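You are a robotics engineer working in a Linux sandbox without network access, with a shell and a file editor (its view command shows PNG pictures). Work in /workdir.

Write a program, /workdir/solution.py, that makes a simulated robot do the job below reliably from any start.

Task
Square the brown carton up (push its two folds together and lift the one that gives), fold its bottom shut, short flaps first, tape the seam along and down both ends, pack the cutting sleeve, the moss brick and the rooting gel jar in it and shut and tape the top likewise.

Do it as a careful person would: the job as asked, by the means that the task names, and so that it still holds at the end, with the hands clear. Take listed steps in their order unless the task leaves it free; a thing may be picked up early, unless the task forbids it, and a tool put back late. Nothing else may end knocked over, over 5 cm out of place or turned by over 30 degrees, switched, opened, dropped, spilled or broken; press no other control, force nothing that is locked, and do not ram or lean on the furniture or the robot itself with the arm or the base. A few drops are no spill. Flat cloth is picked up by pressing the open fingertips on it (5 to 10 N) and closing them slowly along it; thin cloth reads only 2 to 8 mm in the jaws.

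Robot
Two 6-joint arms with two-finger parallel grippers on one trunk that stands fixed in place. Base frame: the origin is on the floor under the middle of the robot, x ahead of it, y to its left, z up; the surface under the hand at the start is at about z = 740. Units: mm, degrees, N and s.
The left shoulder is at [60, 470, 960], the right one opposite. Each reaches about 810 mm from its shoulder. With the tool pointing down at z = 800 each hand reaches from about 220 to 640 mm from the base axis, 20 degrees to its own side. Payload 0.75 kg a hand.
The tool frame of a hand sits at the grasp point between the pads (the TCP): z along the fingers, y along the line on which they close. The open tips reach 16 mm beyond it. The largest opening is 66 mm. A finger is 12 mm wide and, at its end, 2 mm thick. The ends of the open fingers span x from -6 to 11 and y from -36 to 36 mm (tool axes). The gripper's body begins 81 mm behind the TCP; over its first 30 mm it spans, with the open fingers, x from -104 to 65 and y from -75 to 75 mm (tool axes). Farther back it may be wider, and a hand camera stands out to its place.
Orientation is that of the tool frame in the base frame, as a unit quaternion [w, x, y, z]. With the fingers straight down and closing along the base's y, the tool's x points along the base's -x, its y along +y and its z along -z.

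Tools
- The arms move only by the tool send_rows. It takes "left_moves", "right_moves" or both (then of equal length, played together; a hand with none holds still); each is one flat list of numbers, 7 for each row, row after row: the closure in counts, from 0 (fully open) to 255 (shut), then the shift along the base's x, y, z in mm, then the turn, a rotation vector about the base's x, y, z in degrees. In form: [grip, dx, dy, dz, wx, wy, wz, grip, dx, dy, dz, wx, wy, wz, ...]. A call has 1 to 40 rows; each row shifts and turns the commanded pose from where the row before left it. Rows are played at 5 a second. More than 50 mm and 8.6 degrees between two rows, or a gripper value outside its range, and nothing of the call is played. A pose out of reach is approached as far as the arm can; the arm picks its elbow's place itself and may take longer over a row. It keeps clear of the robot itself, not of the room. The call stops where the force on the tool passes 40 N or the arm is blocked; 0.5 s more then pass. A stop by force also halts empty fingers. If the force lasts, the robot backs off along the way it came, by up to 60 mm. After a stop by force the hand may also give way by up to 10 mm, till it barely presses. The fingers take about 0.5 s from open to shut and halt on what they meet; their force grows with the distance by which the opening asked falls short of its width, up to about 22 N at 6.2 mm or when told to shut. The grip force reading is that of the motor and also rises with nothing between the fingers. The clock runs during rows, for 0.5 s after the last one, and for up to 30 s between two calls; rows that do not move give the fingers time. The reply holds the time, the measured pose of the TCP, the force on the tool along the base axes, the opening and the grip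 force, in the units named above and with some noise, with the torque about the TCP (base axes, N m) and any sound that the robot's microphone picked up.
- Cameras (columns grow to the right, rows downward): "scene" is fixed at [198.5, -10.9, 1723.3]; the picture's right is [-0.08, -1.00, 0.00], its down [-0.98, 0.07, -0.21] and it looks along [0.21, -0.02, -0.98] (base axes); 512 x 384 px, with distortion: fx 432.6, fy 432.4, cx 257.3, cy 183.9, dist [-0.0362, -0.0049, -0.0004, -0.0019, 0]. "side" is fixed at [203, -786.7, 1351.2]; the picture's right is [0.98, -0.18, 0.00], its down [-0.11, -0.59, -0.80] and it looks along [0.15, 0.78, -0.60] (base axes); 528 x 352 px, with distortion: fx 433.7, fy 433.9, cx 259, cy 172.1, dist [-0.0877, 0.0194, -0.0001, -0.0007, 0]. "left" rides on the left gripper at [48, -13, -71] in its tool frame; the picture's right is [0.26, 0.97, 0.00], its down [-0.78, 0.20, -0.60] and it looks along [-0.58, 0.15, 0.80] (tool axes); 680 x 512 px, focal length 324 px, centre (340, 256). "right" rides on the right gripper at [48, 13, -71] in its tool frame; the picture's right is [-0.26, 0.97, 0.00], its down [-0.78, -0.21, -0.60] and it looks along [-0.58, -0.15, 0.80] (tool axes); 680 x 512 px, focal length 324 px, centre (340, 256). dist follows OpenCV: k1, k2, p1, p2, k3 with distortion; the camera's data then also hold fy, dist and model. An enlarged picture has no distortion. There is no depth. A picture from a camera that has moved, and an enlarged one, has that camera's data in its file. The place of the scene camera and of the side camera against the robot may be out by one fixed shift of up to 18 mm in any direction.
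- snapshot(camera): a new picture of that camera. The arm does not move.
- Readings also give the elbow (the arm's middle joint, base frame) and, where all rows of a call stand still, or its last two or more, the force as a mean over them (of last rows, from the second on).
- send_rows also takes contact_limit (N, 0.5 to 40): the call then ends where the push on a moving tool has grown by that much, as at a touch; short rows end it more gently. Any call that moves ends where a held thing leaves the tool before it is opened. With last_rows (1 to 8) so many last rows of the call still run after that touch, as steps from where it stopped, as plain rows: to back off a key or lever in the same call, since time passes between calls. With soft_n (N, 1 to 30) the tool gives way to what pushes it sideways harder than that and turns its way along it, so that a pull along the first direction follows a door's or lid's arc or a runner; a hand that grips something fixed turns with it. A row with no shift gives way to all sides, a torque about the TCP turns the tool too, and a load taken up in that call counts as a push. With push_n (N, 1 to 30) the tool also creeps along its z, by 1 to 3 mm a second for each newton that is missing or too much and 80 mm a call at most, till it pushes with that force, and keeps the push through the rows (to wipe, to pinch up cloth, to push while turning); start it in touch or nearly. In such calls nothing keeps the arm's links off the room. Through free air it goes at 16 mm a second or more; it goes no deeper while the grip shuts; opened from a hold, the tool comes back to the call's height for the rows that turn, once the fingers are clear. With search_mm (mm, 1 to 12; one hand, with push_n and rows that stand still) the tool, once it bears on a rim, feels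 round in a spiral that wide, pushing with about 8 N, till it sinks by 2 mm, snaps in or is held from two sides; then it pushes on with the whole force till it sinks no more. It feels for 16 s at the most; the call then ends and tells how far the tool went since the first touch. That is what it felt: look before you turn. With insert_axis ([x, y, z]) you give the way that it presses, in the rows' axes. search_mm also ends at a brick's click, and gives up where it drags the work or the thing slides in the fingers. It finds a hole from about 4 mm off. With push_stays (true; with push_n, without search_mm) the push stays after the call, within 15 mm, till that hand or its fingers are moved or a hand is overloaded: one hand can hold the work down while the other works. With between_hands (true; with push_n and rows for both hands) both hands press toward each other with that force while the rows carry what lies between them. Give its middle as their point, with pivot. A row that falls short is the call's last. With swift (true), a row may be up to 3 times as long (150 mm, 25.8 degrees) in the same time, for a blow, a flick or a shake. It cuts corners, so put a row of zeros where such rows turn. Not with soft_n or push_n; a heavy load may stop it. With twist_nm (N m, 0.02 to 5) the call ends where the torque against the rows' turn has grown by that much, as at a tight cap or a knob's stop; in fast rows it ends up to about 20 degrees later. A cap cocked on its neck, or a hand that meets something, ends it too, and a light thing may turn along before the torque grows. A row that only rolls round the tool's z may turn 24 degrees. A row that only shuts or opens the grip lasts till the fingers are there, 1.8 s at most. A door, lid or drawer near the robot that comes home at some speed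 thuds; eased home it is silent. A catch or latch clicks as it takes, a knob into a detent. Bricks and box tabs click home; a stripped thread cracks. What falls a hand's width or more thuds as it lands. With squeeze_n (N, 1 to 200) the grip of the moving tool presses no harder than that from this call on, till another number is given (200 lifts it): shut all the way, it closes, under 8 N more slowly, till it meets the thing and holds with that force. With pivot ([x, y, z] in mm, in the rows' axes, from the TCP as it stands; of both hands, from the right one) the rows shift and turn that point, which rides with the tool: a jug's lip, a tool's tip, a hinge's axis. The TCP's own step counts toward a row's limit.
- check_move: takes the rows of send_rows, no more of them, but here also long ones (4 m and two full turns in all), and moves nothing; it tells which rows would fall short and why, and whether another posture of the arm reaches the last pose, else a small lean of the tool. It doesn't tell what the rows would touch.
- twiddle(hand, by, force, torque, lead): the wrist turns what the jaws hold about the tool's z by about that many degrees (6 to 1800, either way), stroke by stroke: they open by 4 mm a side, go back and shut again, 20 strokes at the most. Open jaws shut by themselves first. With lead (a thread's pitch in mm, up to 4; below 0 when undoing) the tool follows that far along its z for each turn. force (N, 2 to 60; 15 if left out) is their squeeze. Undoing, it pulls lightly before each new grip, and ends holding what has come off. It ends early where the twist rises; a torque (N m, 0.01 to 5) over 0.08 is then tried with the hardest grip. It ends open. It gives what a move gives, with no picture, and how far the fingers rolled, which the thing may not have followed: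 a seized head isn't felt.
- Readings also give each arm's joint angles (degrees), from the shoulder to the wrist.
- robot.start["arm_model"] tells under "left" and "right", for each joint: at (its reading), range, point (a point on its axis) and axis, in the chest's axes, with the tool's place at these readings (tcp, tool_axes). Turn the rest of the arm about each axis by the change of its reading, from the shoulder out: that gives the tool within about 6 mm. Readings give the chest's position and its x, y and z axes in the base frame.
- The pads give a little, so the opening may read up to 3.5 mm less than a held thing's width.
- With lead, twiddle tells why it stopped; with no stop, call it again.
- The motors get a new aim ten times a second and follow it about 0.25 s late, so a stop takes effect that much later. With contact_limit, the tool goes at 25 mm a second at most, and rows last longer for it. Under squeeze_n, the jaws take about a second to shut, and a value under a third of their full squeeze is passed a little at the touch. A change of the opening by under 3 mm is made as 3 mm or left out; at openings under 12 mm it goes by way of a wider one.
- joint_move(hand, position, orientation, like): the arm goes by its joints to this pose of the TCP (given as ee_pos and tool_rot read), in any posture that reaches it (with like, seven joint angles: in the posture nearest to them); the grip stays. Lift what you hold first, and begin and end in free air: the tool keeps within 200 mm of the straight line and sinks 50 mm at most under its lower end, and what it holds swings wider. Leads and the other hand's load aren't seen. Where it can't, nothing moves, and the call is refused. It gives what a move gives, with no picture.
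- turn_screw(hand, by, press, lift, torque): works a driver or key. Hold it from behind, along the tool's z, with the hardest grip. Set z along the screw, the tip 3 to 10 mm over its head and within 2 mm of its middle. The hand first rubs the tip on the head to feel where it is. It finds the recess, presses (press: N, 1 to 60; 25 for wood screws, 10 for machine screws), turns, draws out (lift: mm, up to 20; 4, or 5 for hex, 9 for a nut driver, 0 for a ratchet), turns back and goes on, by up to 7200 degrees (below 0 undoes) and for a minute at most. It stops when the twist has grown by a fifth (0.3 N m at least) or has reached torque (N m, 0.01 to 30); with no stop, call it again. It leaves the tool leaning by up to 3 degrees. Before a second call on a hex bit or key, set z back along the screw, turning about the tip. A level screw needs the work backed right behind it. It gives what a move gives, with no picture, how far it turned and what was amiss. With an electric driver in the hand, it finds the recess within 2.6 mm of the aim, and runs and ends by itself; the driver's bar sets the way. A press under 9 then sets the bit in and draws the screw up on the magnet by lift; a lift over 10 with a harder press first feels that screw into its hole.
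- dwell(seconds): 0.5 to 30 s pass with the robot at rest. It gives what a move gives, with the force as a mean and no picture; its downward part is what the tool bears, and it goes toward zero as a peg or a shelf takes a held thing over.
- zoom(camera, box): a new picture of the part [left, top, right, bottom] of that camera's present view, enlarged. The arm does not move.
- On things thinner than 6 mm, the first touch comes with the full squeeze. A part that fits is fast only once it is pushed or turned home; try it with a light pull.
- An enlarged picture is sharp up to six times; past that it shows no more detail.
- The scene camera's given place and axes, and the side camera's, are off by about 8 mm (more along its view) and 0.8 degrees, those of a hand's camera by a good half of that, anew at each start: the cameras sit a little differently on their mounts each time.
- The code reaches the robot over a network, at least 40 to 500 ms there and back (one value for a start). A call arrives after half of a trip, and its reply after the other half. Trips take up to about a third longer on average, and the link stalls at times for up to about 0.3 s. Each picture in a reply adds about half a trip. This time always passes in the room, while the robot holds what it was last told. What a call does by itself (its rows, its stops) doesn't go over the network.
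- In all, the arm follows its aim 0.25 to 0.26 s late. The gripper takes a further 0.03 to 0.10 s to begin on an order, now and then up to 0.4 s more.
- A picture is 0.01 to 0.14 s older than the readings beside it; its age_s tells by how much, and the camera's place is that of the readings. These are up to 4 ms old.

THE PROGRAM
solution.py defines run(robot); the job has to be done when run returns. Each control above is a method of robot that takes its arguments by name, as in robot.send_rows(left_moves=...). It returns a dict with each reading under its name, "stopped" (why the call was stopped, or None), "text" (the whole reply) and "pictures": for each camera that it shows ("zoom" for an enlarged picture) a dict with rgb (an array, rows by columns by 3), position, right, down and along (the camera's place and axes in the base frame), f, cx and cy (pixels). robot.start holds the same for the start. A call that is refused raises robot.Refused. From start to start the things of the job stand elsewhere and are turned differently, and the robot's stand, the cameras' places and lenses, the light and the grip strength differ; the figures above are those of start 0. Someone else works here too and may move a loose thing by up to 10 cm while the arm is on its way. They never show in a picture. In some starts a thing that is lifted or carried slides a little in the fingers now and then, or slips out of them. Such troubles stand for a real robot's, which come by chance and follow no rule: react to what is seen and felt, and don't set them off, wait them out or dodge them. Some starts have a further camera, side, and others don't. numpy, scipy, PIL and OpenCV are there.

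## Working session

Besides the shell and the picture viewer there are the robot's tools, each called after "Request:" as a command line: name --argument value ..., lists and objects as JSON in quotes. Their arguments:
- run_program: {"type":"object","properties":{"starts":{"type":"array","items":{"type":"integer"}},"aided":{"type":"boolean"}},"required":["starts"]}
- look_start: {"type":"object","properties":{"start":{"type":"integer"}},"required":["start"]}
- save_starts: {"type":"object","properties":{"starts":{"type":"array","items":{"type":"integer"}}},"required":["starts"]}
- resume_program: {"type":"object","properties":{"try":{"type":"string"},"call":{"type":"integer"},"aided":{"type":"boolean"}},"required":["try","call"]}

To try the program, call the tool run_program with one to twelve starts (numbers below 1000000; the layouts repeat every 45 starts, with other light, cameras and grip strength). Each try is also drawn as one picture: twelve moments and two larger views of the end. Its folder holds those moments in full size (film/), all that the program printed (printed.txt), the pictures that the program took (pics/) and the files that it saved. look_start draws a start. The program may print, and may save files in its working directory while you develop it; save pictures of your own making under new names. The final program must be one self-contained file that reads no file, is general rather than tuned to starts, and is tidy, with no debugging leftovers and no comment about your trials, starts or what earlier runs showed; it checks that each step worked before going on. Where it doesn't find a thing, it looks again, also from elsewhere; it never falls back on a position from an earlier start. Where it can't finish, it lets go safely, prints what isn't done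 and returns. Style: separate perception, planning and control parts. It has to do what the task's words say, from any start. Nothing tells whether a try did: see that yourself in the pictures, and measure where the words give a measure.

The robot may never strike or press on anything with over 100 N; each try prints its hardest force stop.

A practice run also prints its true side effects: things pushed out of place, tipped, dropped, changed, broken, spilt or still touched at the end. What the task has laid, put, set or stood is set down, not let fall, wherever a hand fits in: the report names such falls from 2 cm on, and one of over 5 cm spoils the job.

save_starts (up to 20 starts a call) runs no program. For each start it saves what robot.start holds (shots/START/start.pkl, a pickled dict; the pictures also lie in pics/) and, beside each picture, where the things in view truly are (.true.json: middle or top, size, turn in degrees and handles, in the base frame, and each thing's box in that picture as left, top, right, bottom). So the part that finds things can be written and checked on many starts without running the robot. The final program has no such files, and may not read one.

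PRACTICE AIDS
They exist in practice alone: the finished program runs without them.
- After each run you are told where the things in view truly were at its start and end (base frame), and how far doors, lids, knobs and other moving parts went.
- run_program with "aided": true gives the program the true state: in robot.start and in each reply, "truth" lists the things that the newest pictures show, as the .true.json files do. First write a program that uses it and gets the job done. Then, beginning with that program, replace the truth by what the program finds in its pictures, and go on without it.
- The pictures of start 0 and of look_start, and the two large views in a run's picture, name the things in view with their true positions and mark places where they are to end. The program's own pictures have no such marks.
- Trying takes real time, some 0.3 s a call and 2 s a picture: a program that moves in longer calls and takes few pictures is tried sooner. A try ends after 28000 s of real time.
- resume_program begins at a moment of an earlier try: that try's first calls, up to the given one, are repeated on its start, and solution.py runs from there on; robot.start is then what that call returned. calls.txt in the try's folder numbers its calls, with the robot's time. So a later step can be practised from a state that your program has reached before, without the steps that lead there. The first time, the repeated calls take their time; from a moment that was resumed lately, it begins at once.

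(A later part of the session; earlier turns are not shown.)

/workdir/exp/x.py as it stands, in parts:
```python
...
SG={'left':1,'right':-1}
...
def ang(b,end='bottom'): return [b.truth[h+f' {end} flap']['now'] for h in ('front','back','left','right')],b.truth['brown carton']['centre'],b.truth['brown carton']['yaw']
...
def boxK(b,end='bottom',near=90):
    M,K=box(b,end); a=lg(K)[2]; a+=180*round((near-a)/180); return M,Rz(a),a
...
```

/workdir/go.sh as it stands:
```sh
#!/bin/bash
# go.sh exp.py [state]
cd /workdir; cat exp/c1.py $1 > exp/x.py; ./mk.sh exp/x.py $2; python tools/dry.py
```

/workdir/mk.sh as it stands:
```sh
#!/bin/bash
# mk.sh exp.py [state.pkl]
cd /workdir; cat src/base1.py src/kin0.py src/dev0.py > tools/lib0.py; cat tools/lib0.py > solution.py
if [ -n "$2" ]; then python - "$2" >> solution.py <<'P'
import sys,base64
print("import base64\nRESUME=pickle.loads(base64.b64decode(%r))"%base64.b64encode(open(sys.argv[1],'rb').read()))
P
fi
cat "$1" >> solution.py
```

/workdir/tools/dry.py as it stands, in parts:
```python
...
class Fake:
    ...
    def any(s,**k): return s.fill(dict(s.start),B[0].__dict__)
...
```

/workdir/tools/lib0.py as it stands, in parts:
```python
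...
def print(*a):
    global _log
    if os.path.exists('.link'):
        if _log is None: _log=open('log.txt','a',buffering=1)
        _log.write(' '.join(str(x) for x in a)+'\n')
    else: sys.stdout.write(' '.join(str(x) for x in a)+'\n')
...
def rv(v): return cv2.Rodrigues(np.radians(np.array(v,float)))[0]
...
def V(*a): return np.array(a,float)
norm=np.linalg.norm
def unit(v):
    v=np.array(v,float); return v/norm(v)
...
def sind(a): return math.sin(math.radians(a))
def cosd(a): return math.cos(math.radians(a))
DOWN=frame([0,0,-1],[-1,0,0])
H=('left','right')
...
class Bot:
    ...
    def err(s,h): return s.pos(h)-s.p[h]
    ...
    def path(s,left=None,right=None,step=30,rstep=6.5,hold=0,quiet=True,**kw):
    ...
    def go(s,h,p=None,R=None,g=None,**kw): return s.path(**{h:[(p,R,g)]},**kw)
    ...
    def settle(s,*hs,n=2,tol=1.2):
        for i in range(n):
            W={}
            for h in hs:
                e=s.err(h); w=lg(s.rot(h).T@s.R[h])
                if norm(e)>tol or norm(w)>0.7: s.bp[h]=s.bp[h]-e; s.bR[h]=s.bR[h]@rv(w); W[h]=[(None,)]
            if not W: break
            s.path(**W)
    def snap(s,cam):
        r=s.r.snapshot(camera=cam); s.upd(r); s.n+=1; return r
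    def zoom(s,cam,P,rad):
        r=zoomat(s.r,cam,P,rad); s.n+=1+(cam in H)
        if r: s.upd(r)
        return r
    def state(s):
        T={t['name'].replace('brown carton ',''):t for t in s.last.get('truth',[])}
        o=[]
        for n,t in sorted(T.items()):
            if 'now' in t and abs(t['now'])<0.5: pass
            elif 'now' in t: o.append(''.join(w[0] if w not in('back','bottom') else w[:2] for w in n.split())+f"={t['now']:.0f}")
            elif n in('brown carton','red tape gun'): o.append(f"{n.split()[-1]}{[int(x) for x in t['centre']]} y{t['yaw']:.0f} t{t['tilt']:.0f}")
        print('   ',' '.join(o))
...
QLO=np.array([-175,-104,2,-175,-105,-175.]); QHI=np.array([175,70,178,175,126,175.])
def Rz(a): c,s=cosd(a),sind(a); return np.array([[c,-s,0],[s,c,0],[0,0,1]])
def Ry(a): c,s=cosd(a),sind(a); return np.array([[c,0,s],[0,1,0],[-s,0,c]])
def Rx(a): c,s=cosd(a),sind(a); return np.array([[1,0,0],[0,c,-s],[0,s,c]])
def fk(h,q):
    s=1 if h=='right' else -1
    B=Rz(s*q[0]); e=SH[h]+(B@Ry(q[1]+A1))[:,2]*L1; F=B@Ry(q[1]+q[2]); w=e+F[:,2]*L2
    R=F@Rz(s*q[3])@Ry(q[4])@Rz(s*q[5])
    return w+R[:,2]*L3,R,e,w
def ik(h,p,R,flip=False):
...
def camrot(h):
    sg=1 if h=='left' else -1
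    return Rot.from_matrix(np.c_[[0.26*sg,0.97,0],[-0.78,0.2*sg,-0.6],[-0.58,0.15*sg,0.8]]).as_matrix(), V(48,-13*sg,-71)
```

View /workdir/view/a.png

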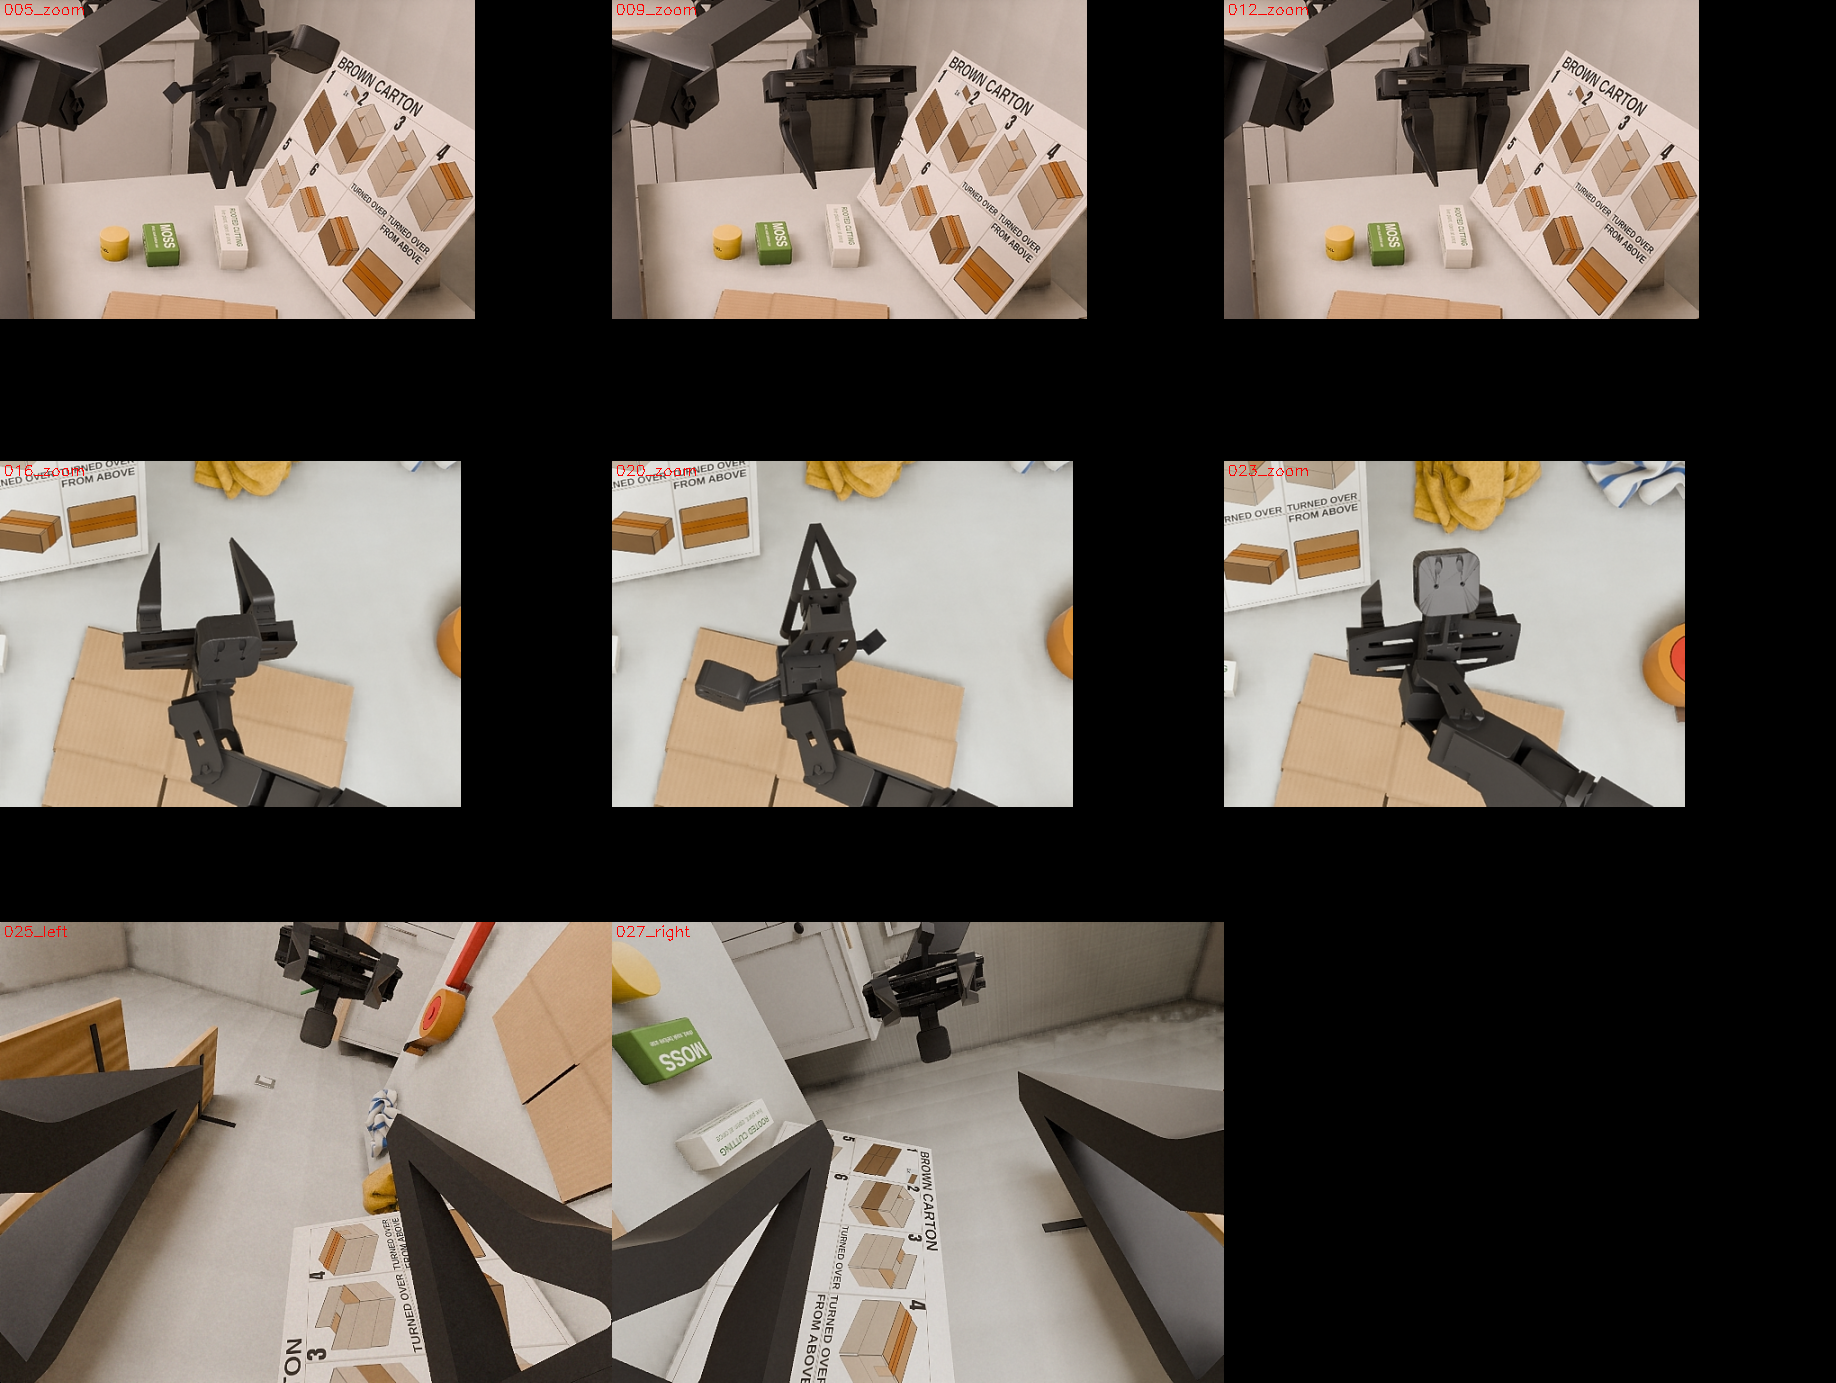

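```bash
cd /workdir; for i in 9 10 11 12 15; do echo "--- e$i"; cat exp/e$i.py; done; cat runs/029_start43/log.txt | cut -c1-200 | head -60
```

```text
--- e9
def run(robot):
    b=Bot(robot); b.state()
    RL=frame([0,-sind(25),-cosd(25)],[-1,0,0]); RR=frame([0,sind(25),-cosd(25)],[-1,0,0])
    R={'left':RL,'right':RR}; T={'left':V(0,33,16),'right':V(0,-33,16)}
    def pr(h,tip,RR=None): return V(*tip)-(R[h] if RR is None else RR)@T[h]
    def tip(h): return b.pos(h)+b.rot(h)@T[h]
    def th(): return b.truth['left wall']['now']
    b.path(left=[(pr('left',[430,-25,900]),RL,0)],right=[(pr('right',[430,-413,900]),RR,0)],quiet=False)
    b.settle('left','right'); b.show('left'); b.show('right')
    b.path(left=[(pr('left',[430,-28,760]),RL)],right=[(pr('right',[430,-413,760]),RR,0)],quiet=False)
    b.settle('left','right'); b.show('left'); b.show('right')
    b.snap('scene')
    b.path(left=[(pr('left',[430,-28,730]),RL)],right=[(pr('right',[430,-413,747]),RR,0)],step=5,quiet=False)
    print('tips',tip('left'),tip('right'))
    b.path(left=[(b.p['left']+[0,-4,0],)],right=[(b.p['right']+[0,20,0],)],step=4)
    print('touch',tip('left'),tip('right'),b.F('left'),b.F('right')); b.state()
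    b.go('right',b.p['right']+[0,2,30],step=8)
    for i in range(6):
        print('tips',tip('left'),tip('right'),b.F('left'),b.F('right')); b.state()
        if th()>4: break
        b.path(right=[(b.p['right']+[0,6,0],)],step=4)
    else: return
    b.show('left'); b.show('right')
    b.save('open')
    b.snap('left'); b.snap('right'); b.snap('side')
--- e10
def run(robot):
    b=Bot(robot); b.state()
    T={'left':V(0,33,16),'right':V(0,-33,16)}
    RR=b.R['right']
    def tip(h): return b.pos(h)+b.rot(h)@T[h]
    def th(): return b.truth['left wall']['now']
    tl=b.p['left']+b.R['left']@T['left']
    c=np.array(b.truth['brown carton']['centre']); B=V(c[0],c[1]-110,743.5); A=B+[0,220,0]
    def C(a): return B+V(0,-150*cosd(a),150*sind(a))
    def goal(a,pre): return C(a)+unit(A-C(a))*pre+[0,-4,2]-RR@T['right']
    b.go('right',goal(15,24),step=5); b.state()
    RL=frame([0,-sind(43),-cosd(43)],[-1,0,0])
    W=[]
    for t in np.linspace(0,1,9)[1:]:
        R=frame([0,-sind(25+18*t),-cosd(25+18*t)],[-1,0,0]); W.append((tl-R@V(0,33*(1-t),16),R,255*t))
    b.path(left=W,step=4,ramp=True); T['left']=V(0,0,16)
    print(tip('left')); b.show('left'); b.state()
    for a,pre in ((22,25),(30,25),(40,22),(55,20),(70,18),(80,18),(90,18)):
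        b.go('right',goal(a,pre),step=8); print(a,th(),'tip',tip('right')-C(th()),'err',b.err('right'),b.F('right'),'L',tip('left'),b.F('left')); b.state()
    b.save('up')
    b.zoom('scene',[430,-150,800],200); b.snap('side')
    for a,pre in ((90,10),(85,5),(80,0),(70,0),(60,0),(50,0),(40,0)):
        b.go('right',goal(a,pre),step=8); print(a,th(),'tip',tip('right')-C(th()),'err',b.err('right'),b.F('right'))
    b.by('right',[0,-30,60]); b.state()
    for i in range(2): b.last=robot.dwell(seconds=10); b.state()
    b.zoom('scene',[430,-150,800],200)
--- e11
def run(robot):
    b=Bot(robot); b.state()
    T={'left':V(0,0,16),'right':V(0,-33,16)}
    RR=b.R['right']
    def tip(h): return b.pos(h)+b.rot(h)@T[h]
    def th(): return b.truth['left wall']['now']
    c=np.array(b.truth['brown carton']['centre']); B=V(c[0]-6,c[1]-110,743.5); A=B+[0,220,0]
    def C(a): return B+V(0,-150*cosd(a),150*sind(a))
    def goal(a,pre): return C(a)+unit(A-C(a))*pre+[0,-4,2]-RR@T['right']
    b.path(left=[(b.p['left']+[0,0,70],),(b.p['left']+[0,100,220],)]); b.state()
    # near finger on top wall
    T['right']=V(0,33,16)
    R2=DOWN
    tp=b.p['right']+RR@V(0,-33,16)
    b.go('right',tp-Rx(-25)@RR@V(0,-33,16)+[0,0,-8],Rx(-25)@RR,step=8,rstep=3); b.state(); b.show('right')
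    b.snap('scene')
    RR=b.R['right']; off=b.pos('right')-C(th()); print(off)
    for a in (100,110,120,130,140,150):
        b.go('right',C(a)+off+[0,0,-8],step=8); print(a,th(),'tip',b.pos('right')-C(th())-off,'err',b.err('right'),b.F('right')); b.state()
    b.snap('scene')
    for a in (140,130,120,110,100,90,80):
        b.go('right',C(a)+off+[0,0,3],step=8); print(a,th(),'tip',b.pos('right')-C(th())-off,'err',b.err('right'),b.F('right'))
    b.by('right',[0,-30,60]); b.state()
    for i in range(2): b.last=robot.dwell(seconds=20); b.n+=1; b.state()
    b.save('sq')
    b.zoom('scene',[430,-150,800],200)
--- e12
def T(b,n,k='centre'): return np.array(b.truth[n][k])
SG={'left':1,'right':-1}
def run(robot):
    b=Bot(robot); b.snap('scene'); b.state()
    c=T(b,'back wall'); ax=unit(T(b,'back top flap')-T(b,'back bottom flap')); F0=frame([0,0,1],ax)
    def pose(F,M,back=0):
        R=F@frame([1,0,0],[0,-1,0]); return (M+F@V(-50+10-16-back,0,0),R)
    p,R=pose(F0,c,95); print(ik('right',p,R),ik('right',p,R@Rz(180)))
    b.path(right=[(p+[0,-60,170],Ry(-45)@DOWN,0),(p+[0,0,70],R),(p,R)],left=[([350,200,1020],DOWN,0)],quiet=False); b.settle('right')
    b.go('right',*pose(F0,c),step=15); b.settle('right')
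    b.go('right',g=255,hold=3,quiet=False); b.state(); b.snap('scene')
    F1=Ry(90); M1=V(370+76,-100,740+127); w=lg(F1@F0.T); W=[]
    for t in np.linspace(0,1,11):
        F=rv(w*t)@F0; M=c+(M1-c)*t
        low=min((M+F@V(x,0,z))[2] for z in (-154,0) for x in (-127,127)); M[2]+=max(0,765-low)
        W.append(pose(F,M))
    b.path(right=W,step=20,quiet=False); b.state(); b.snap('scene'); b.settle('right')
    b.go('right',*pose(F1,M1+[0,0,-2]),step=6,quiet=False); b.state()
    b.go('right',g=0,hold=3)
    b.go('right',b.p['right']+[-10,-10,105],Ry(-15)@b.R['right']); b.go('right',[370,-260,1060],DOWN); b.snap('scene'); b.state()
    b.save('stand'); b.snap('side')
    for n in b.truth:
        if 'flap' in n: print(n,b.truth[n].get('centre'),b.truth[n].get('pivot'))
    hinge={h:T(b,h+' bottom flap','pivot') for h in H}
    def tipw(h,s,z,g=0):
        R=Ry(-15)@DOWN; sg=SG[h]
        return (hinge[h]+V(20,-sg*s,z)-R@V(0,-sg*33*(1-g/255),16),R,g)
    b.path(**{h:[tipw(h,-35,110),tipw(h,-25,55)] for h in H},quiet=False); b.settle(*H)
    for s,z in ((0,55),(25,48),(42,22),(42,0),(40,-15),(35,-25),(33,-33)):
        b.path(**{h:[tipw(h,s,z)] for h in H},step=8); print(s,z,b.err('left'),b.err('right')); b.state()
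    b.snap('scene'); b.snap('side')
    b.path(**{h:[tipw(h,40,0),tipw(h,45,60),tipw(h,-20,130)] for h in H},step=12); b.state()
    b.snap('scene'); b.save('short')
--- e15
def T(b,n,k='centre'): return np.array(b.truth[n][k])
SG={'left':1,'right':-1}
def run(robot):
    b=Bot(robot); b.snap('scene'); b.state()
    def box():
        hn,hf=T(b,'front bottom flap','pivot'),T(b,'back bottom flap','pivot')
        return (hn+hf)/2,Rz(b.truth['brown carton']['yaw']+90)
    M,K=box()
    def ang(): return [b.truth[h+' bottom flap']['now'] for h in ('front','back','left','right')],b.truth['brown carton']['centre'],b.truth['brown carton']['yaw']
    hinge={h:T(b,h+' bottom flap','pivot') for h in H}
    def tipw(h,s,z,g=0):
        R=K@Ry(-15)@DOWN; sg=SG[h]
        return (hinge[h]+K@V(20,-sg*s,z)-R@V(0,-sg*33*(1-g/255),16),R,g)
    b.path(**{h:[tipw(h,40,60),tipw(h,40,0),tipw(h,35,-35)] for h in H},step=12); print(ang())
    b.path(**{h:[tipw(h,12,-35,190)] for h in H},step=3,ramp=True); print(ang(),b.W('left'),b.W('right'))
    b.path(**{h:[tipw(h,35,-35,0),tipw(h,40,0),tipw(h,40,60),tipw(h,-20,130)] for h in H},step=10,ramp=True); print(ang())
    b.go('left',[330,230,1050],DOWN)
    M,K=box()
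    def pinch(M,K,up=0): return (M+K@V(76,0,5+up),K@frame([0,0,-1],[0,-1,0]))
    b.path(right=[pinch(M,K,105)]); b.settle('right'); b.path(right=[pinch(M,K)],step=15); b.go('right',g=255,hold=2)
    M1=V(400,-100,M[2]); y0=b.truth['brown carton']['yaw']+90
    b.path(right=[pinch(M,K,18)]+[pinch(M+(M1-M)*t,Rz(y0+(-90-y0)*t),18) for t in (0.25,0.5,0.75,1)]+[pinch(M1,Rz(-90),-3)],step=12,rstep=4,quiet=False)
    b.go('right',g=0,hold=2); b.by('right',[0,0,105]); b.snap('scene'); b.state(); b.save('turned')
    M,K=box(); K=K@Rz(90)
    def vb(h,pitch,out,z):
        sg=SG[h]; R=K@frame([0,-sg*cosd(pitch),-sind(pitch)],[-1,0,0])
        return (M+K@V(0,sg*(78.5+out),z)-R@V(0,sg*33,16),R,0)
    b.path(**{h:[vb(h,30,90,90),vb(h,5,30,-15),vb(h,5,15,-15)] for h in H},quiet=False); b.settle(*H)
    for pitch,out,z in ((5,0,-15),(15,-5,-15),(25,-7,-15),(35,-7,-17),(45,-7,-22),(50,-6,-30),(50,-4,-40),(50,-3,-50),(50,-3,-58)):
        b.path(**{h:[vb(h,pitch,out,z)] for h in H},step=5,rstep=3); print(pitch,z,b.err('left'),b.err('right'),ang())
        if pitch==35: b.snap('scene')
    b.snap('scene'); b.snap('left'); b.save('long')
    babof=-2 batf=-1 baw=93 carton[299, -83, 866] y-96 t90 fbof=-1 ftf=1 lbof=61 lw=87 rbof=70 rw=87
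down [125.0, 139.9] [ 0.9 -4.1 11.1] [1.2 3.1 4.8]
rest [65.2, 74.5]
down [125.7, 138.4] [ 2.1 -3.5 12.9] [1.6 1.7 4.7]
rest [67.7, 76.6]
down [128.0, 136.7] [ 1.8 -3.4 14.1] [1.3 1.2 3.6]
held [126.7, 143.0]
rest [77.4, 86.6]
down [129.5, 137.9] [ 2.4 -3.1 13.2] [1.9 0.8 2.8]
25 [134.3, 143.2] [ 0.1 -5.3  8. ] [ 1.1  1.6 -0.8]
20 [136.2, 151.3] [-1.8 -6.5  7. ] [ 0.1  2.6 -1.2]
15 [136.8, 165.6] [-2.3 -6.3  7.3] [-0.4  1.8 -0.9]
10 [143.2, 172.0] [-2.6 -6.7  4.9] [-0.8  2.9 -0.8]
5 [146.8, 172.0] [-4.4 -9.7  6.7] [-1.   5.9 -0.5]
    babof=-1 baw=95 carton[292, -77, 871] y-97 t90 fbof=-1 ftf=1 lbof=147 lw=85 rbof=172 rw=85
rest [84.9, 99.0]
== saved short call 86
```

```bash
cd /workdir; cat > tools/packopt.py <<'E'
import sys; sys.path.insert(0,'/workdir/tools')
from lib0 import *
from scipy.optimize import differential_evolution
import itertools
def bx(x,y,z,n=2): return np.array(list(itertools.product(np.linspace(*x,2),np.linspace(*y,2),np.linspace(*z,n))),float)
BODY=np.r_[bx((-12,28),(-75,75),(-100,-66)),bx((-104,-100),(-21,21),(-125,-100)),bx((-60,-50),(-21,21),(-147,-115)),bx((40,65),(-25,0),(-98,-72)),bx((-25,25),(-25,25),(-220,-100),9)]
def fingers(w): return np.array([[x*(6+16*t)+2,s*(w/2+2+25*min(1,t*1.3)),16-80*t] for t in np.linspace(0,1,8) for x in(-1,1) for s in(-1,1)])
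IT=[(140,42,38),(85,52,32),(48,48,40)]
def rect(it,x,y,a,n=6):
    L,W,_=it
    if L==W: t=np.linspace(0,6.283,17); return np.c_[x+24*np.cos(t),y+24*np.sin(t)]
    t=np.linspace(-1,1,n); P=np.r_[np.c_[t*L/2,t*0+W/2],np.c_[t*L/2,t*0-W/2],[[L/2,0],[-L/2,0]]]; return P@Rz(a)[:2,:2].T+[x,y]
def sd(it,x,y,a,P):
    L,W,_=it; q=(P[:,:2]-[x,y])@Rz(a)[:2,:2]
    if L==W: return norm(q,axis=1)-24
    d=np.abs(q)-[L/2,W/2]; return norm(np.maximum(d,0),axis=1)+np.minimum(d.max(1),0)
def wall(P): return np.minimum(110-np.abs(P[:,0]),75-np.abs(P[:,1]))
def clear(v,order,show=False):
    v=v.reshape(3,6); c=[]
    for k,i in enumerate(order):
        it=IT[i]; x,y,a,tau,rho,off=v[i]; off*=(it[0]-it[1])/98
        A=Rz(a)@Rx(rho); R=A@Ry(-tau)@DOWN; tip=V(x,y,7+it[2]/2+2)+A@V(off,0,0); p=tip-R@V(0,0,16)
        G=np.r_[BODY,fingers(min(66,it[1]+12))]@R.T+p
        e=[np.maximum(G[:,2]-177,wall(G)).min(),wall(rect(it,x,y,a)).min()]
        for j in order[:k]:
            e+=[sd(IT[j],*v[j,:3],rect(it,x,y,a)).min(),sd(it,x,y,a,rect(IT[j],*v[j,:3])).min(),np.maximum(sd(IT[j],*v[j,:3],G),G[:,2]-7-IT[j][2]).min()+5]
        c+=e
        if show: print(it,v[i],'off',off,np.array(e))
    return min(c)+0.02*np.mean(np.minimum(c,25))
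if __name__=='__main__':
    rho=float(sys.argv[1]); om=float(sys.argv[2])
    B=[(-90,90),(-55,55),(-180,180),(0,40),(-rho,rho),(-om,om)]*3
    for seed in range(3):
        r=differential_evolution(lambda v:-clear(v,(0,1,2)),B,seed=seed,maxiter=350,popsize=8,tol=0,polish=False,recombination=0.9,mutation=(0.4,0.8)); print('best',-r.fun); clear(r.x,(0,1,2),True)
E
(timeout 280 python tools/packopt.py 0.01 30 > view/p1.txt &  timeout 280 python tools/packopt.py 15 30 > view/p2.txt; wait); cat view/p1.txt view/p2.txt
```

```text
best 0.36538262836822444
(140, 42, 38) [-26.2 -14.1 -39.4  26.3  -0.   30. ] off 29.99048264690232 [0.2 0.2]
(85, 52, 32) [ 46.2  -0.3 149.6   0.    0.   25.2] off 8.500531686011408 [ 0.2 14.   3.3  4.1  0.2]
(48, 48, 40) [79.3 50.7 47.3 34.4 -0.   0.7] off 0.0 [ 0.2  0.3 72.2 72.1 24.9 10.9 11.2  8.2]
best 0.9582796005708234
(140, 42, 38) [ 25.8  13.3 140.8  25.9   0.   29.4] off 29.41893928992738 [0.8 1.1]
(85, 52, 32) [ -58.4  -27.2 -140.6   27.6   -0.    30. ] off 10.101504007845874 [ 0.8  0.8 16.8 19.4 32.1]
(48, 48, 40) [   9.9  -50.2 -112.7   27.2    0.    19.7] off 0.0 [ 0.9  0.8 14.4 16.7 10.8 11.2 11.4  1. ]
best 0.4387113565165616
(140, 42, 38) [-23.8   6.3  30.4   0.    0.   -4.3] off -4.347897274612188 [ 0.2 15.2]
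(85, 52, 32) [ 57.5 -25.  -56.7  28.6   0.   29.4] off 9.913170555334965 [ 0.2  0.2  4.7  3.7 25.9]
(48, 48, 40) [-84.8  50.1 134.5  37.6   0.  -12.6] off -0.0 [ 0.2  0.9 23.9 25.1  9.8 87.3 87.1 25.1]
best 1.2998292096003987
(140, 42, 38) [ 38.4  -2.  -63.3  32.3  10.6  30. ] off 29.999448578529673 [1.1 1.1]
(85, 52, 32) [-40.1 -29.3 -90.   28.3  -5.7  24. ] off 8.069734783924048 [ 1.1  3.2 19.1 19.7 11.7]
(48, 48, 40) [83.2 47.9 40.7 35.2  6.5 25.3] off 0.0 [ 1.1  2.8 17.5 18.8 13.5 79.4 79.3 29.2]
best -0.18223316485629784
(140, 42, 38) [-48.5   5.4  56.5  18.9  12.4  30. ] off 29.999954154741225 [-0.4 -0.4]
(85, 52, 32) [ 67.9  -1.4   0.1  23.7  -1.  -17.9] off -6.04202428848743 [-0.4 -0.4 30.  32.8 25. ]
(48, 48, 40) [-15.7 -25.  -35.2  12.6  -6.    4.6] off 0.0 [-0.4 26.  -0.4  0.1 12.2 17.1 17.2 18.2]
best 0.4247196875277486
(140, 42, 38) [36.8 -4.2 29.1 16.2 -9.3 16.9] off 16.880070916464682 [0.2 1.8]
(85, 52, 32) [-49.9  28.3 142.5  29.7   3.9   6.3] off 2.1290146693764664 [ 0.2  0.2  0.2  2.8 27.1]
(48, 48, 40) [ -81.5  -46.5 -132.1   33.    -4.2   -9.7] off -0.0 [ 0.4  4.5 30.1 29.9 14.2 28.7 28.8 22.9]
```

```bash
cd /workdir
cat > exp/e39.py <<'E'
def run(robot):
    b=Bot(robot); b.snap('scene'); b.state(); M,K,a=boxK(b,'top'); A=Rz(a-90); print(M,a)
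    for n in b.truth:
        if 'flap' in n: print(n,b.truth[n].get('pivot'),b.truth[n].get('size'))
    print({k:v for k,v in b.truth.items() if 'flap' not in k and 'wall' not in k})
    def tipw(h,s,z,g=0):
        R=A@Ry(-15)@DOWN; sg=SG[h]
        return (M+A@V(0,sg*(110-s),z-3.5)-R@V(0,-sg*33*(1-g/255),16),R,g)
    an=lambda:ang(b,'top')
    b.path(**{h:[tipw(h,-45,130),tipw(h,-35,110),tipw(h,-25,55)] for h in H}); b.settle(*H)
    for s,z in ((0,55),(25,48),(42,22),(42,0),(40,-15),(35,-25),(33,-33)):
        b.path(**{h:[tipw(h,s,z)] for h in H},step=8); print(s,z,b.err('left'),b.err('right'),an())
    for t in (0,30,30,60,120,240):
        for i in range(t//30): b.last=robot.dwell(seconds=30); b.n+=1
        b.snap('scene'); print('held',t,an())
        b.path(**{h:[tipw(h,40,0),tipw(h,45,45)] for h in H},step=12); print('  rest',an())
        if t==240: break
        b.path(**{h:[tipw(h,42,0),tipw(h,35,-25),tipw(h,33,-33)] for h in H},step=12)
    for i in range(3):
        b.last=robot.dwell(seconds=30); b.n+=1; b.snap('scene'); print('later',an())
E
./go.sh exp/e39.py runs/056_start43/st_flipped.pkl | tail -5
```

```text
dry ok
```

Request:
resume_program --try "056_start43" --call 322 --aided true

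```text
start 43: the program ran to its end; ended at 1302 s after 50 calls; force stops 2, the hardest at 40 N; side effects: none; picture: runs/059_start43/film.png
truly, at the start (base frame, mm): brown carton middle [430.0, -145.0, 742.0], turned -90.0 degrees; cutting sleeve middle [560.0, 120.0, 759.0], turned -90.0 degrees; brown carton inside top [385.0, -145.0, 818.0], turned -90.0 degrees; moss brick middle [460.0, 120.0, 756.0], turned -90.0 degrees; rooting gel jar middle [360.0, 120.0, 760.0], turned -90.0 degrees; brown carton front bottom flap middle [341.0, -145.0, 742.0], turned to 0.0 degrees (shut 90.0, open 0.0); brown carton left bottom flap middle [345.0, -110.0, 748.0], turned to 0.0 degrees (shut 90.0, open 0.0); brown carton back bottom flap middle [341.0, -295.0, 751.0], turned to 0.0 degrees (shut 90.0, open 0.0); brown carton left wall middle [430.0, -110.0, 748.0], turned to 2.0 degrees (shut 90.0, open 0.0); brown carton back wall middle [430.0, -295.0, 751.0], turned to 178.0 degrees (shut 90.0, open 0.0); brown carton front top flap middle [519.0, -145.0, 742.0], turned to 0.0 degrees (shut 90.0, open 0.0); brown carton left top flap middle [515.0, -110.0, 748.0], turned to 0.0 degrees (shut 90.0, open 0.0); brown carton back top flap middle [519.0, -295.0, 751.0], turned to 0.0 degrees (shut 90.0, open 0.0); red tape gun middle [470.0, -560.0, 769.0], turned 0.0 degrees
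truly, at the end (base frame, mm): brown carton middle [297.0, -62.0, 792.0], turned 89.0 degrees; cutting sleeve middle [560.0, 120.0, 759.0], turned -90.0 degrees; moss brick middle [465.0, 140.0, 756.0], turned -91.0 degrees; rooting gel jar middle [360.0, 120.0, 760.0], turned -90.0 degrees; brown carton left top flap middle [371.0, -138.0, 856.0], turned to 63.3 degrees (shut 90.0, open 0.0); brown carton right top flap middle [376.0, 18.0, 858.0], turned to 61.2 degrees (shut 90.0, open 0.0); brown carton front top flap middle [298.0, -62.0, 881.0], turned to 1.4 degrees (shut 90.0, open 0.0); brown carton left wall middle [372.0, -173.0, 792.0], turned to 88.0 degrees (shut 90.0, open 0.0); brown carton right wall middle [376.0, 51.0, 792.0], turned to 88.0 degrees (shut 90.0, open 0.0); brown carton back top flap middle [450.0, -60.0, 881.0], turned to 0.6 degrees (shut 90.0, open 0.0); brown carton left bottom flap middle [371.0, -134.0, 745.0], turned to 89.7 degrees (shut 90.0, open 0.0); brown carton right bottom flap middle [376.0, 13.0, 749.0], turned to 94.6 degrees (shut 90.0, open 0.0); brown carton back wall middle [451.0, -60.0, 792.0], turned to 92.0 degrees (shut 90.0, open 0.0); brown carton front bottom flap middle [335.0, -62.0, 742.0], turned to 90.0 degrees (shut 90.0, open 0.0); brown carton back bottom flap middle [412.0, -59.0, 742.0], turned to 90.0 degrees (shut 90.0, open 0.0); carton leaflet middle [760.0, 50.0, 873.0], turned -90.0 degrees
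truly, parts that move: brown carton front bottom flap turns from 90 (shut) to 0 (open) degrees: 0 at the start, 0 to 90.4 on the way, 90 at the end; brown carton left bottom flap turns from 90 (shut) to 0 (open) degrees: 0 at the start, 0 to 91.9 on the way, 89.7 at the end; brown carton back bottom flap turns from 90 (shut) to 0 (open) degrees: 0 at the start, 0 to 90.3 on the way, 90 at the end; brown carton left wall turns from 90 (shut) to 0 (open) degrees: 2 at the start, 2 to 88.2 on the way, 88 at the end; brown carton back wall turns from 90 (shut) to 0 (open) degrees: 178 at the start, 91.8 to 178 on the way, 92 at the end; brown carton front top flap turns from 90 (shut) to 0 (open) degrees: 0 at the start, 0 to 13.8 on the way, 1.4 at the end; brown carton left top flap turns from 90 (shut) to 0 (open) degrees: 0 at the start, 0 to 106.1 on the way, 63.3 at the end; brown carton back top flap turns from 90 (shut) to 0 (open) degrees: 0 at the start, 0 to 1.3 on the way, 0.6 at the end
```

```bash
cd /workdir; cat $(ls -d runs/* | sort -V | tail -1)/log.txt | cut -c1-900
```

```text
    babof=90 batf=1 baw=92 carton[292, -56, 792] y87 t90 fbof=90 ftf=1 lbof=90 ltf=1 lw=88 gun[468, -564, 769] y-2 t0 rbof=95 rtf=2 rw=88
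[369.  -57.5 843. ] 87.00000000000001
front bottom flap [292.0, -56.0, 742.0] None
left bottom flap [364.0, -169.0, 746.0] None
back bottom flap [446.0, -59.0, 742.0] None
front top flap [292.0, -56.0, 843.0] None
left top flap [364.0, -169.0, 839.0] None
back top flap [446.0, -59.0, 843.0] None
right top flap [375.0, 54.0, 839.0] None
right bottom flap [375.0, 54.0, 746.0] None
{'brown carton': {'name': 'brown carton', 'centre': [292.0, -56.0, 792.0], 'size': [220.0, 101.0, 4.0], 'yaw': 87.0, 'tilt': 90, 'foot_top_z': [742.0, 843.0]}, 'cutting sleeve': {'name': 'cutting sleeve', 'centre': [560.0, 120.0, 759.0], 'size': [140.0, 42.0, 38.0], 'yaw': -90.0, 'tilt': 0, 'foot_top_z': [740.0, 778.0]}, 'inside': {'name': 'brown carton inside', 'top': [404.0, -61.0, 882.0], 'size': [208.0, 138.0], 'yaw': 85.0}, 'moss brick': {'name': 'moss brick', 'centre': [465.0, 140.0, 756.0], 'size': [85.0, 52.0, 32.0], 'yaw': -91.0, 'tilt': 0, 'foot_top_z': [740.0, 772.0]}, 'rooting gel jar': {'name': 'rooting gel jar', 'centre': [360.0, 120.0, 760.0], 'size': [48.0, 48.0, 40.0], 'yaw': -90.0, 'tilt': 0, 'foot_top_z': [740.0, 780.0]}, 'red tape gun': {'name': 'red tape gun', 'centre': [468.0, -564.0, 769.0], 'size': [307.0, 125.0, 58.0], 'yaw': -2.0, 'tilt': 0, 'foot_top_z': [740.0
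0 55 [ 1.4  3.3 -2. ] [-0.5 -2.5 -1.6] ([0.9, 0.7, 10.1, 9.8], [293.0, -58.0, 792.0], 87.0)
25 48 [ 4.2  5.4 -0.9] [ 0.4 -5.7 -1.5] ([0.9, 0.7, 29.0, 27.5], [295.0, -59.0, 792.0], 87.0)
42 22 [4.2 1.2 5.1] [ 0.4 -1.2  1.2] ([0.9, 0.7, 67.0, 60.7], [295.0, -59.0, 792.0], 87.0)
42 0 [ 3.1 -2.8  8.8] [0.9 3.4 8.4] ([0.9, 0.7, 84.3, 81.4], [295.0, -59.0, 792.0], 87.0)
[331] l want [370.3  45.6 840. ] err [ 2.1 -5.2 15. ] rot [-1.1 -0.5  0.5] F [ 0.3  0.  -1.1] w 66.0
[331] r want [ 359.5 -160.1  840. ] err [ 1.8  6.  18.2] rot [ 1.1 -0.6 -0.4] F [ 1.2  2.5 -0.1] w 65.7
STOPPED stopped in row 2 (right hand): the force on the tool passed its limit at 40 N (the readings are from after the stop); the commanded pose is now the measured one
40 -15 [0. 0. 0.] [0. 0. 0.] ([8.2, 0.7, 91.2, 91.7], [295.0, -59.0, 792.0], 87.0)
35 -25 [ 1.  -9.  16.3] [ 1.9 11.1 17.8] ([10.8, 0.7, 101.3, 100.3], [295.0, -59.0, 792.0], 87.0)
33 -33 [  0.6 -10.5  22.6] [ 4.2 14.1 25. ] ([12.1, 0.7, 101.6, 101.8], [295.0, -59.0, 792.0], 87.0)
held 0 ([12.1, 0.7, 101.5, 101.9], [295.0, -59.0, 792.0], 87.0)
  rest ([1.3, 0.7, 54.5, 54.6], [296.0, -59.0, 792.0], 87.0)
held 30 ([10.8, 0.7, 102.4, 100.6], [296.0, -59.0, 792.0], 88.0)
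  rest ([1.2, 0.7, 60.9, 59.3], [296.0, -60.0, 792.0], 88.0)
held 30 ([10.5, 0.6, 102.3, 100.0], [296.0, -60.0, 792.0], 88.0)
  rest ([1.3, 0.6, 60.9, 59.3], [297.0, -60.0, 792.0], 88.0)
held 60 ([10.9, 0.6, 102.9, 100.3], [297.0, -60.0, 792.0], 88.0)
  rest ([1.4, 0.6, 61.3, 59.3], [297.0, -61.0, 792.0], 88.0)
held 120 ([11.8, 0.6, 103.8, 101.3], [297.0, -61.0, 792.0], 88.0)
  rest ([1.4, 0.6, 61.8, 59.9], [297.0, -61.0, 792.0], 89.0)
held 240 ([13.8, 0.6, 106.1, 102.9], [297.0, -61.0, 792.0], 89.0)
  rest ([1.4, 0.6, 63.3, 61.2], [297.0, -62.0, 792.0], 89.0)
later ([1.4, 0.6, 63.3, 61.2], [297.0, -62.0, 792.0], 89.0)
later ([1.4, 0.6, 63.3, 61.2], [297.0, -62.0, 792.0], 89.0)
later ([1.4, 0.6, 63.3, 61.2], [297.0, -62.0, 792.0], 89.0)
```

```bash
cd /workdir
cat > exp/e40.py <<'E'
def run(robot):
    b=Bot(robot); t=b.truth['brown carton'] if b.truth else None
    G=Rz(t['yaw']); C=np.array(t['centre'])+G@V(75,0,5); rng=np.random.default_rng(1); data=[]
    for h in H:
        o=H[1-H.index(h)]; b.go(o,[330,SG[o]*430,1100],DOWN,0)
        Rc,pc=camrot(h); P=[]
        while len(P)<34:
            az,tl,ro=rng.uniform(-180,180),rng.uniform(0,85),rng.uniform(-110,110)
            R=rv(V(cosd(az),sind(az),0)*tl)@Rz(ro)@DOWN; A=R@Rc
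            d=A@unit([rng.uniform(-.35,.35),rng.uniform(-.5,-.1),1]); cam=C-d*rng.uniform(260,430); p=cam-R@pc
            q=ik(h,p,R)
            if q is None or d[2]>-0.55 or p[2]<880 or p[0]<220 or p[0]>560 or (q<QLO+12).any() or (q>QHI-12).any() or q[4]<28 or q[2]<30 or abs(q[3])>130: continue
            w=fk(h,q)[3]
            if w[2]<930 or w[0]<190 or w[0]>540: continue
            P.append((q,p,R))
        q=b.q[h]
        while P:
            i=int(np.argmin([np.abs(x[0]-q).sum() for x in P])); q1,p,R=P.pop(i)
            n=int(np.abs(q1-q).max()/8)+1; W=[fk(h,q+(q1-q)*k/n)[:2] for k in range(1,n+1)]
            W=[(V(p[0],p[1],max(p[2],870)),R) for p,R in W]
            b.path(**{h:W},hold=1); q=q1; r=b.snap(h)
            data.append(dict(h=h,pic=r['pictures'][h],read={k:v for k,v in b.last.items() if k.startswith(h)},s=b.s[h].copy(),q=b.q[h].copy(),snap={k:v for k,v in r.items() if k not in('pictures',)}))
        q1=ik(h,[330,SG[h]*300,1080],DOWN); n=int(np.abs(q1-q).max()/8)+1; b.path(**{h:[fk(h,q+(q1-q)*k/n)[:2] for k in range(1,n+1)]})
    b.go('right',[330,-430,1100],DOWN,0); z=b.zoom('scene',C,230)
    pickle.dump(dict(data=data,start=robot.start,zoom=z),open('cal.pkl','wb'))
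E
sed -n 1,60p tools/dry.py; ./go.sh exp/e40.py | tail -5
```

```text
"""dry run of solution.py against a robot that goes exactly where it is wanted (reach/syntax check)"""
import sys,os,pickle,io,contextlib,numpy as np,traceback
os.chdir('/tmp'); G={'__name__':'dry'}; exec(open('/workdir/solution.py').read(),G)
st=pickle.load(open(f'/workdir/shots/{os.environ.get("ST",43)}/start.pkl','rb')); R=G.get('RESUME')
B=[None]; oi=G['Bot'].__init__
def init(s,r): B[0]=s; oi(s,r)
G['Bot'].__init__=init
class Fake:
    class Refused(Exception): pass
    def __init__(s):
        s.start=dict(st); s.start['stopped']=None; s.start['text']=''
        if R: s.fill(s.start,R)
    def fill(s,d,S):
        for h in ('left','right'):
            d[h+'_ee_pos']=list(S['p'][h]); d[h+'_tool_rot']=G['R2q'](S['R'][h]); d[h+'_joint angles']=list(np.insert(S['q'][h],2,0))
        d['truth']=[]; return d
    def any(s,**k): return s.fill(dict(s.start),B[0].__dict__)
    send_rows=snapshot=zoom=dwell=any
out=[]; G['print']=lambda *a: out.append(' '.join(map(str,a)))
try: G['run'](Fake()); print('dry ok')
except Exception: print('\n'.join(out[-2:])[:400]); print(''.join(traceback.format_exc().splitlines(True)[-9:]))
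lim=[o for o in out if o.startswith('!!')]
if lim: print(len(lim),lim[0],lim[-1])
    try: G['run'](Fake()); print('dry ok')
         ~~~~~~~~^^^^^^^^
  File "<string>", line 282, in run
TypeError: 'NoneType' object is not subscriptable
```

```bash
cd /workdir; python - <<'P'
s=open('tools/dry.py').read()
s=s.replace("B=[None];","import json,glob\nst['truth']=[t for f in glob.glob(f'/workdir/shots/{os.environ.get(\"ST\",43)}/pics/*.true.json') for t in json.load(open(f))['things']]\nB=[None];")
open('tools/dry.py','w').write(s)
P
./go.sh exp/e40.py | tail -5; python - <<'P'
import json,pickle
d=json.load(open('/workdir/shots/0/pics/000_scene.true.json')); print(json.dumps(d['things'][0]))
st=pickle.load(open('/workdir/shots/0/start.pkl','rb')); print(st.keys()); print({k:v for k,v in st['pictures']['left'].items() if k!='rgb'}); print(st['arm_model']['left'])
P
```

```text
dry ok
{"name": "brown carton", "centre": [382.0, -121.0, 742.0], "size": [220.0, 101.0, 4.0], "yaw": -109.0, "tilt": 0, "foot_top_z": [740.0, 743.0]}
dict_keys(['stopped', 'text', 'time_s', 'left_ee_pos', 'left_tool_rot', 'left_wrist_force', 'left_ft_torque', 'left_gripper_width', 'left_grip_force', 'left_joint angles', 'left_elbow', 'right_ee_pos', 'right_tool_rot', 'right_wrist_force', 'right_ft_torque', 'right_gripper_width', 'right_grip_force', 'right_joint angles', 'right_elbow', 'chest position', 'chest axes', 'pictures', 'arm_model'])
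{'position': array([ 282.2,  114.4, 1089.6]), 'right': array([-0.2551,  0.9668,  0.0109]), 'down': array([0.7808, 0.1994, 0.592 ]), 'along': array([ 0.5702,  0.1595, -0.8059]), 'f': 324.0, 'cx': 340.0, 'cy': 256.0, 'age_s': 0.037}
{'at': [51.67, 15.6, 0.0, 77.31, 0.11, 87.74, 51.49], 'range': [[-175.0, 175.0], [-104.0, 70.0], [0.0, 0.0], [2.0, 178.0], [-175.0, 175.0], [-105.0, 126.0], [-175.0, 175.0]], 'point': [[60.0, 470.0, -48.0], [60.0, 470.0, 0.0], [60.0, 470.0, 0.0], [145.6, 361.7, 272.9], [269.5, 205.1, 262.8], [331.4, 126.7, 257.8], [330.5, 127.5, 153.0]], 'axis': [[0.0, 0.0, -1.0], [0.7844, 0.6202, 0.0], [0.0, 0.0, 0.0], [0.7844, 0.6202, 0.0], [-0.6194, 0.7834, 0.0506], [0.7844, 0.6203, -0.0019], [0.0085, -0.0077, 0.9999]], 'slides': [False, False, False, False, False, False, False], 'tcp': [329.8, 128.2, 58.0], 'tool_axes': [[-1.0, 0.0022, 0.0077], [0.0022, 1.0, 0.0076], [-0.0077, 0.0077, -0.9999]]}
```

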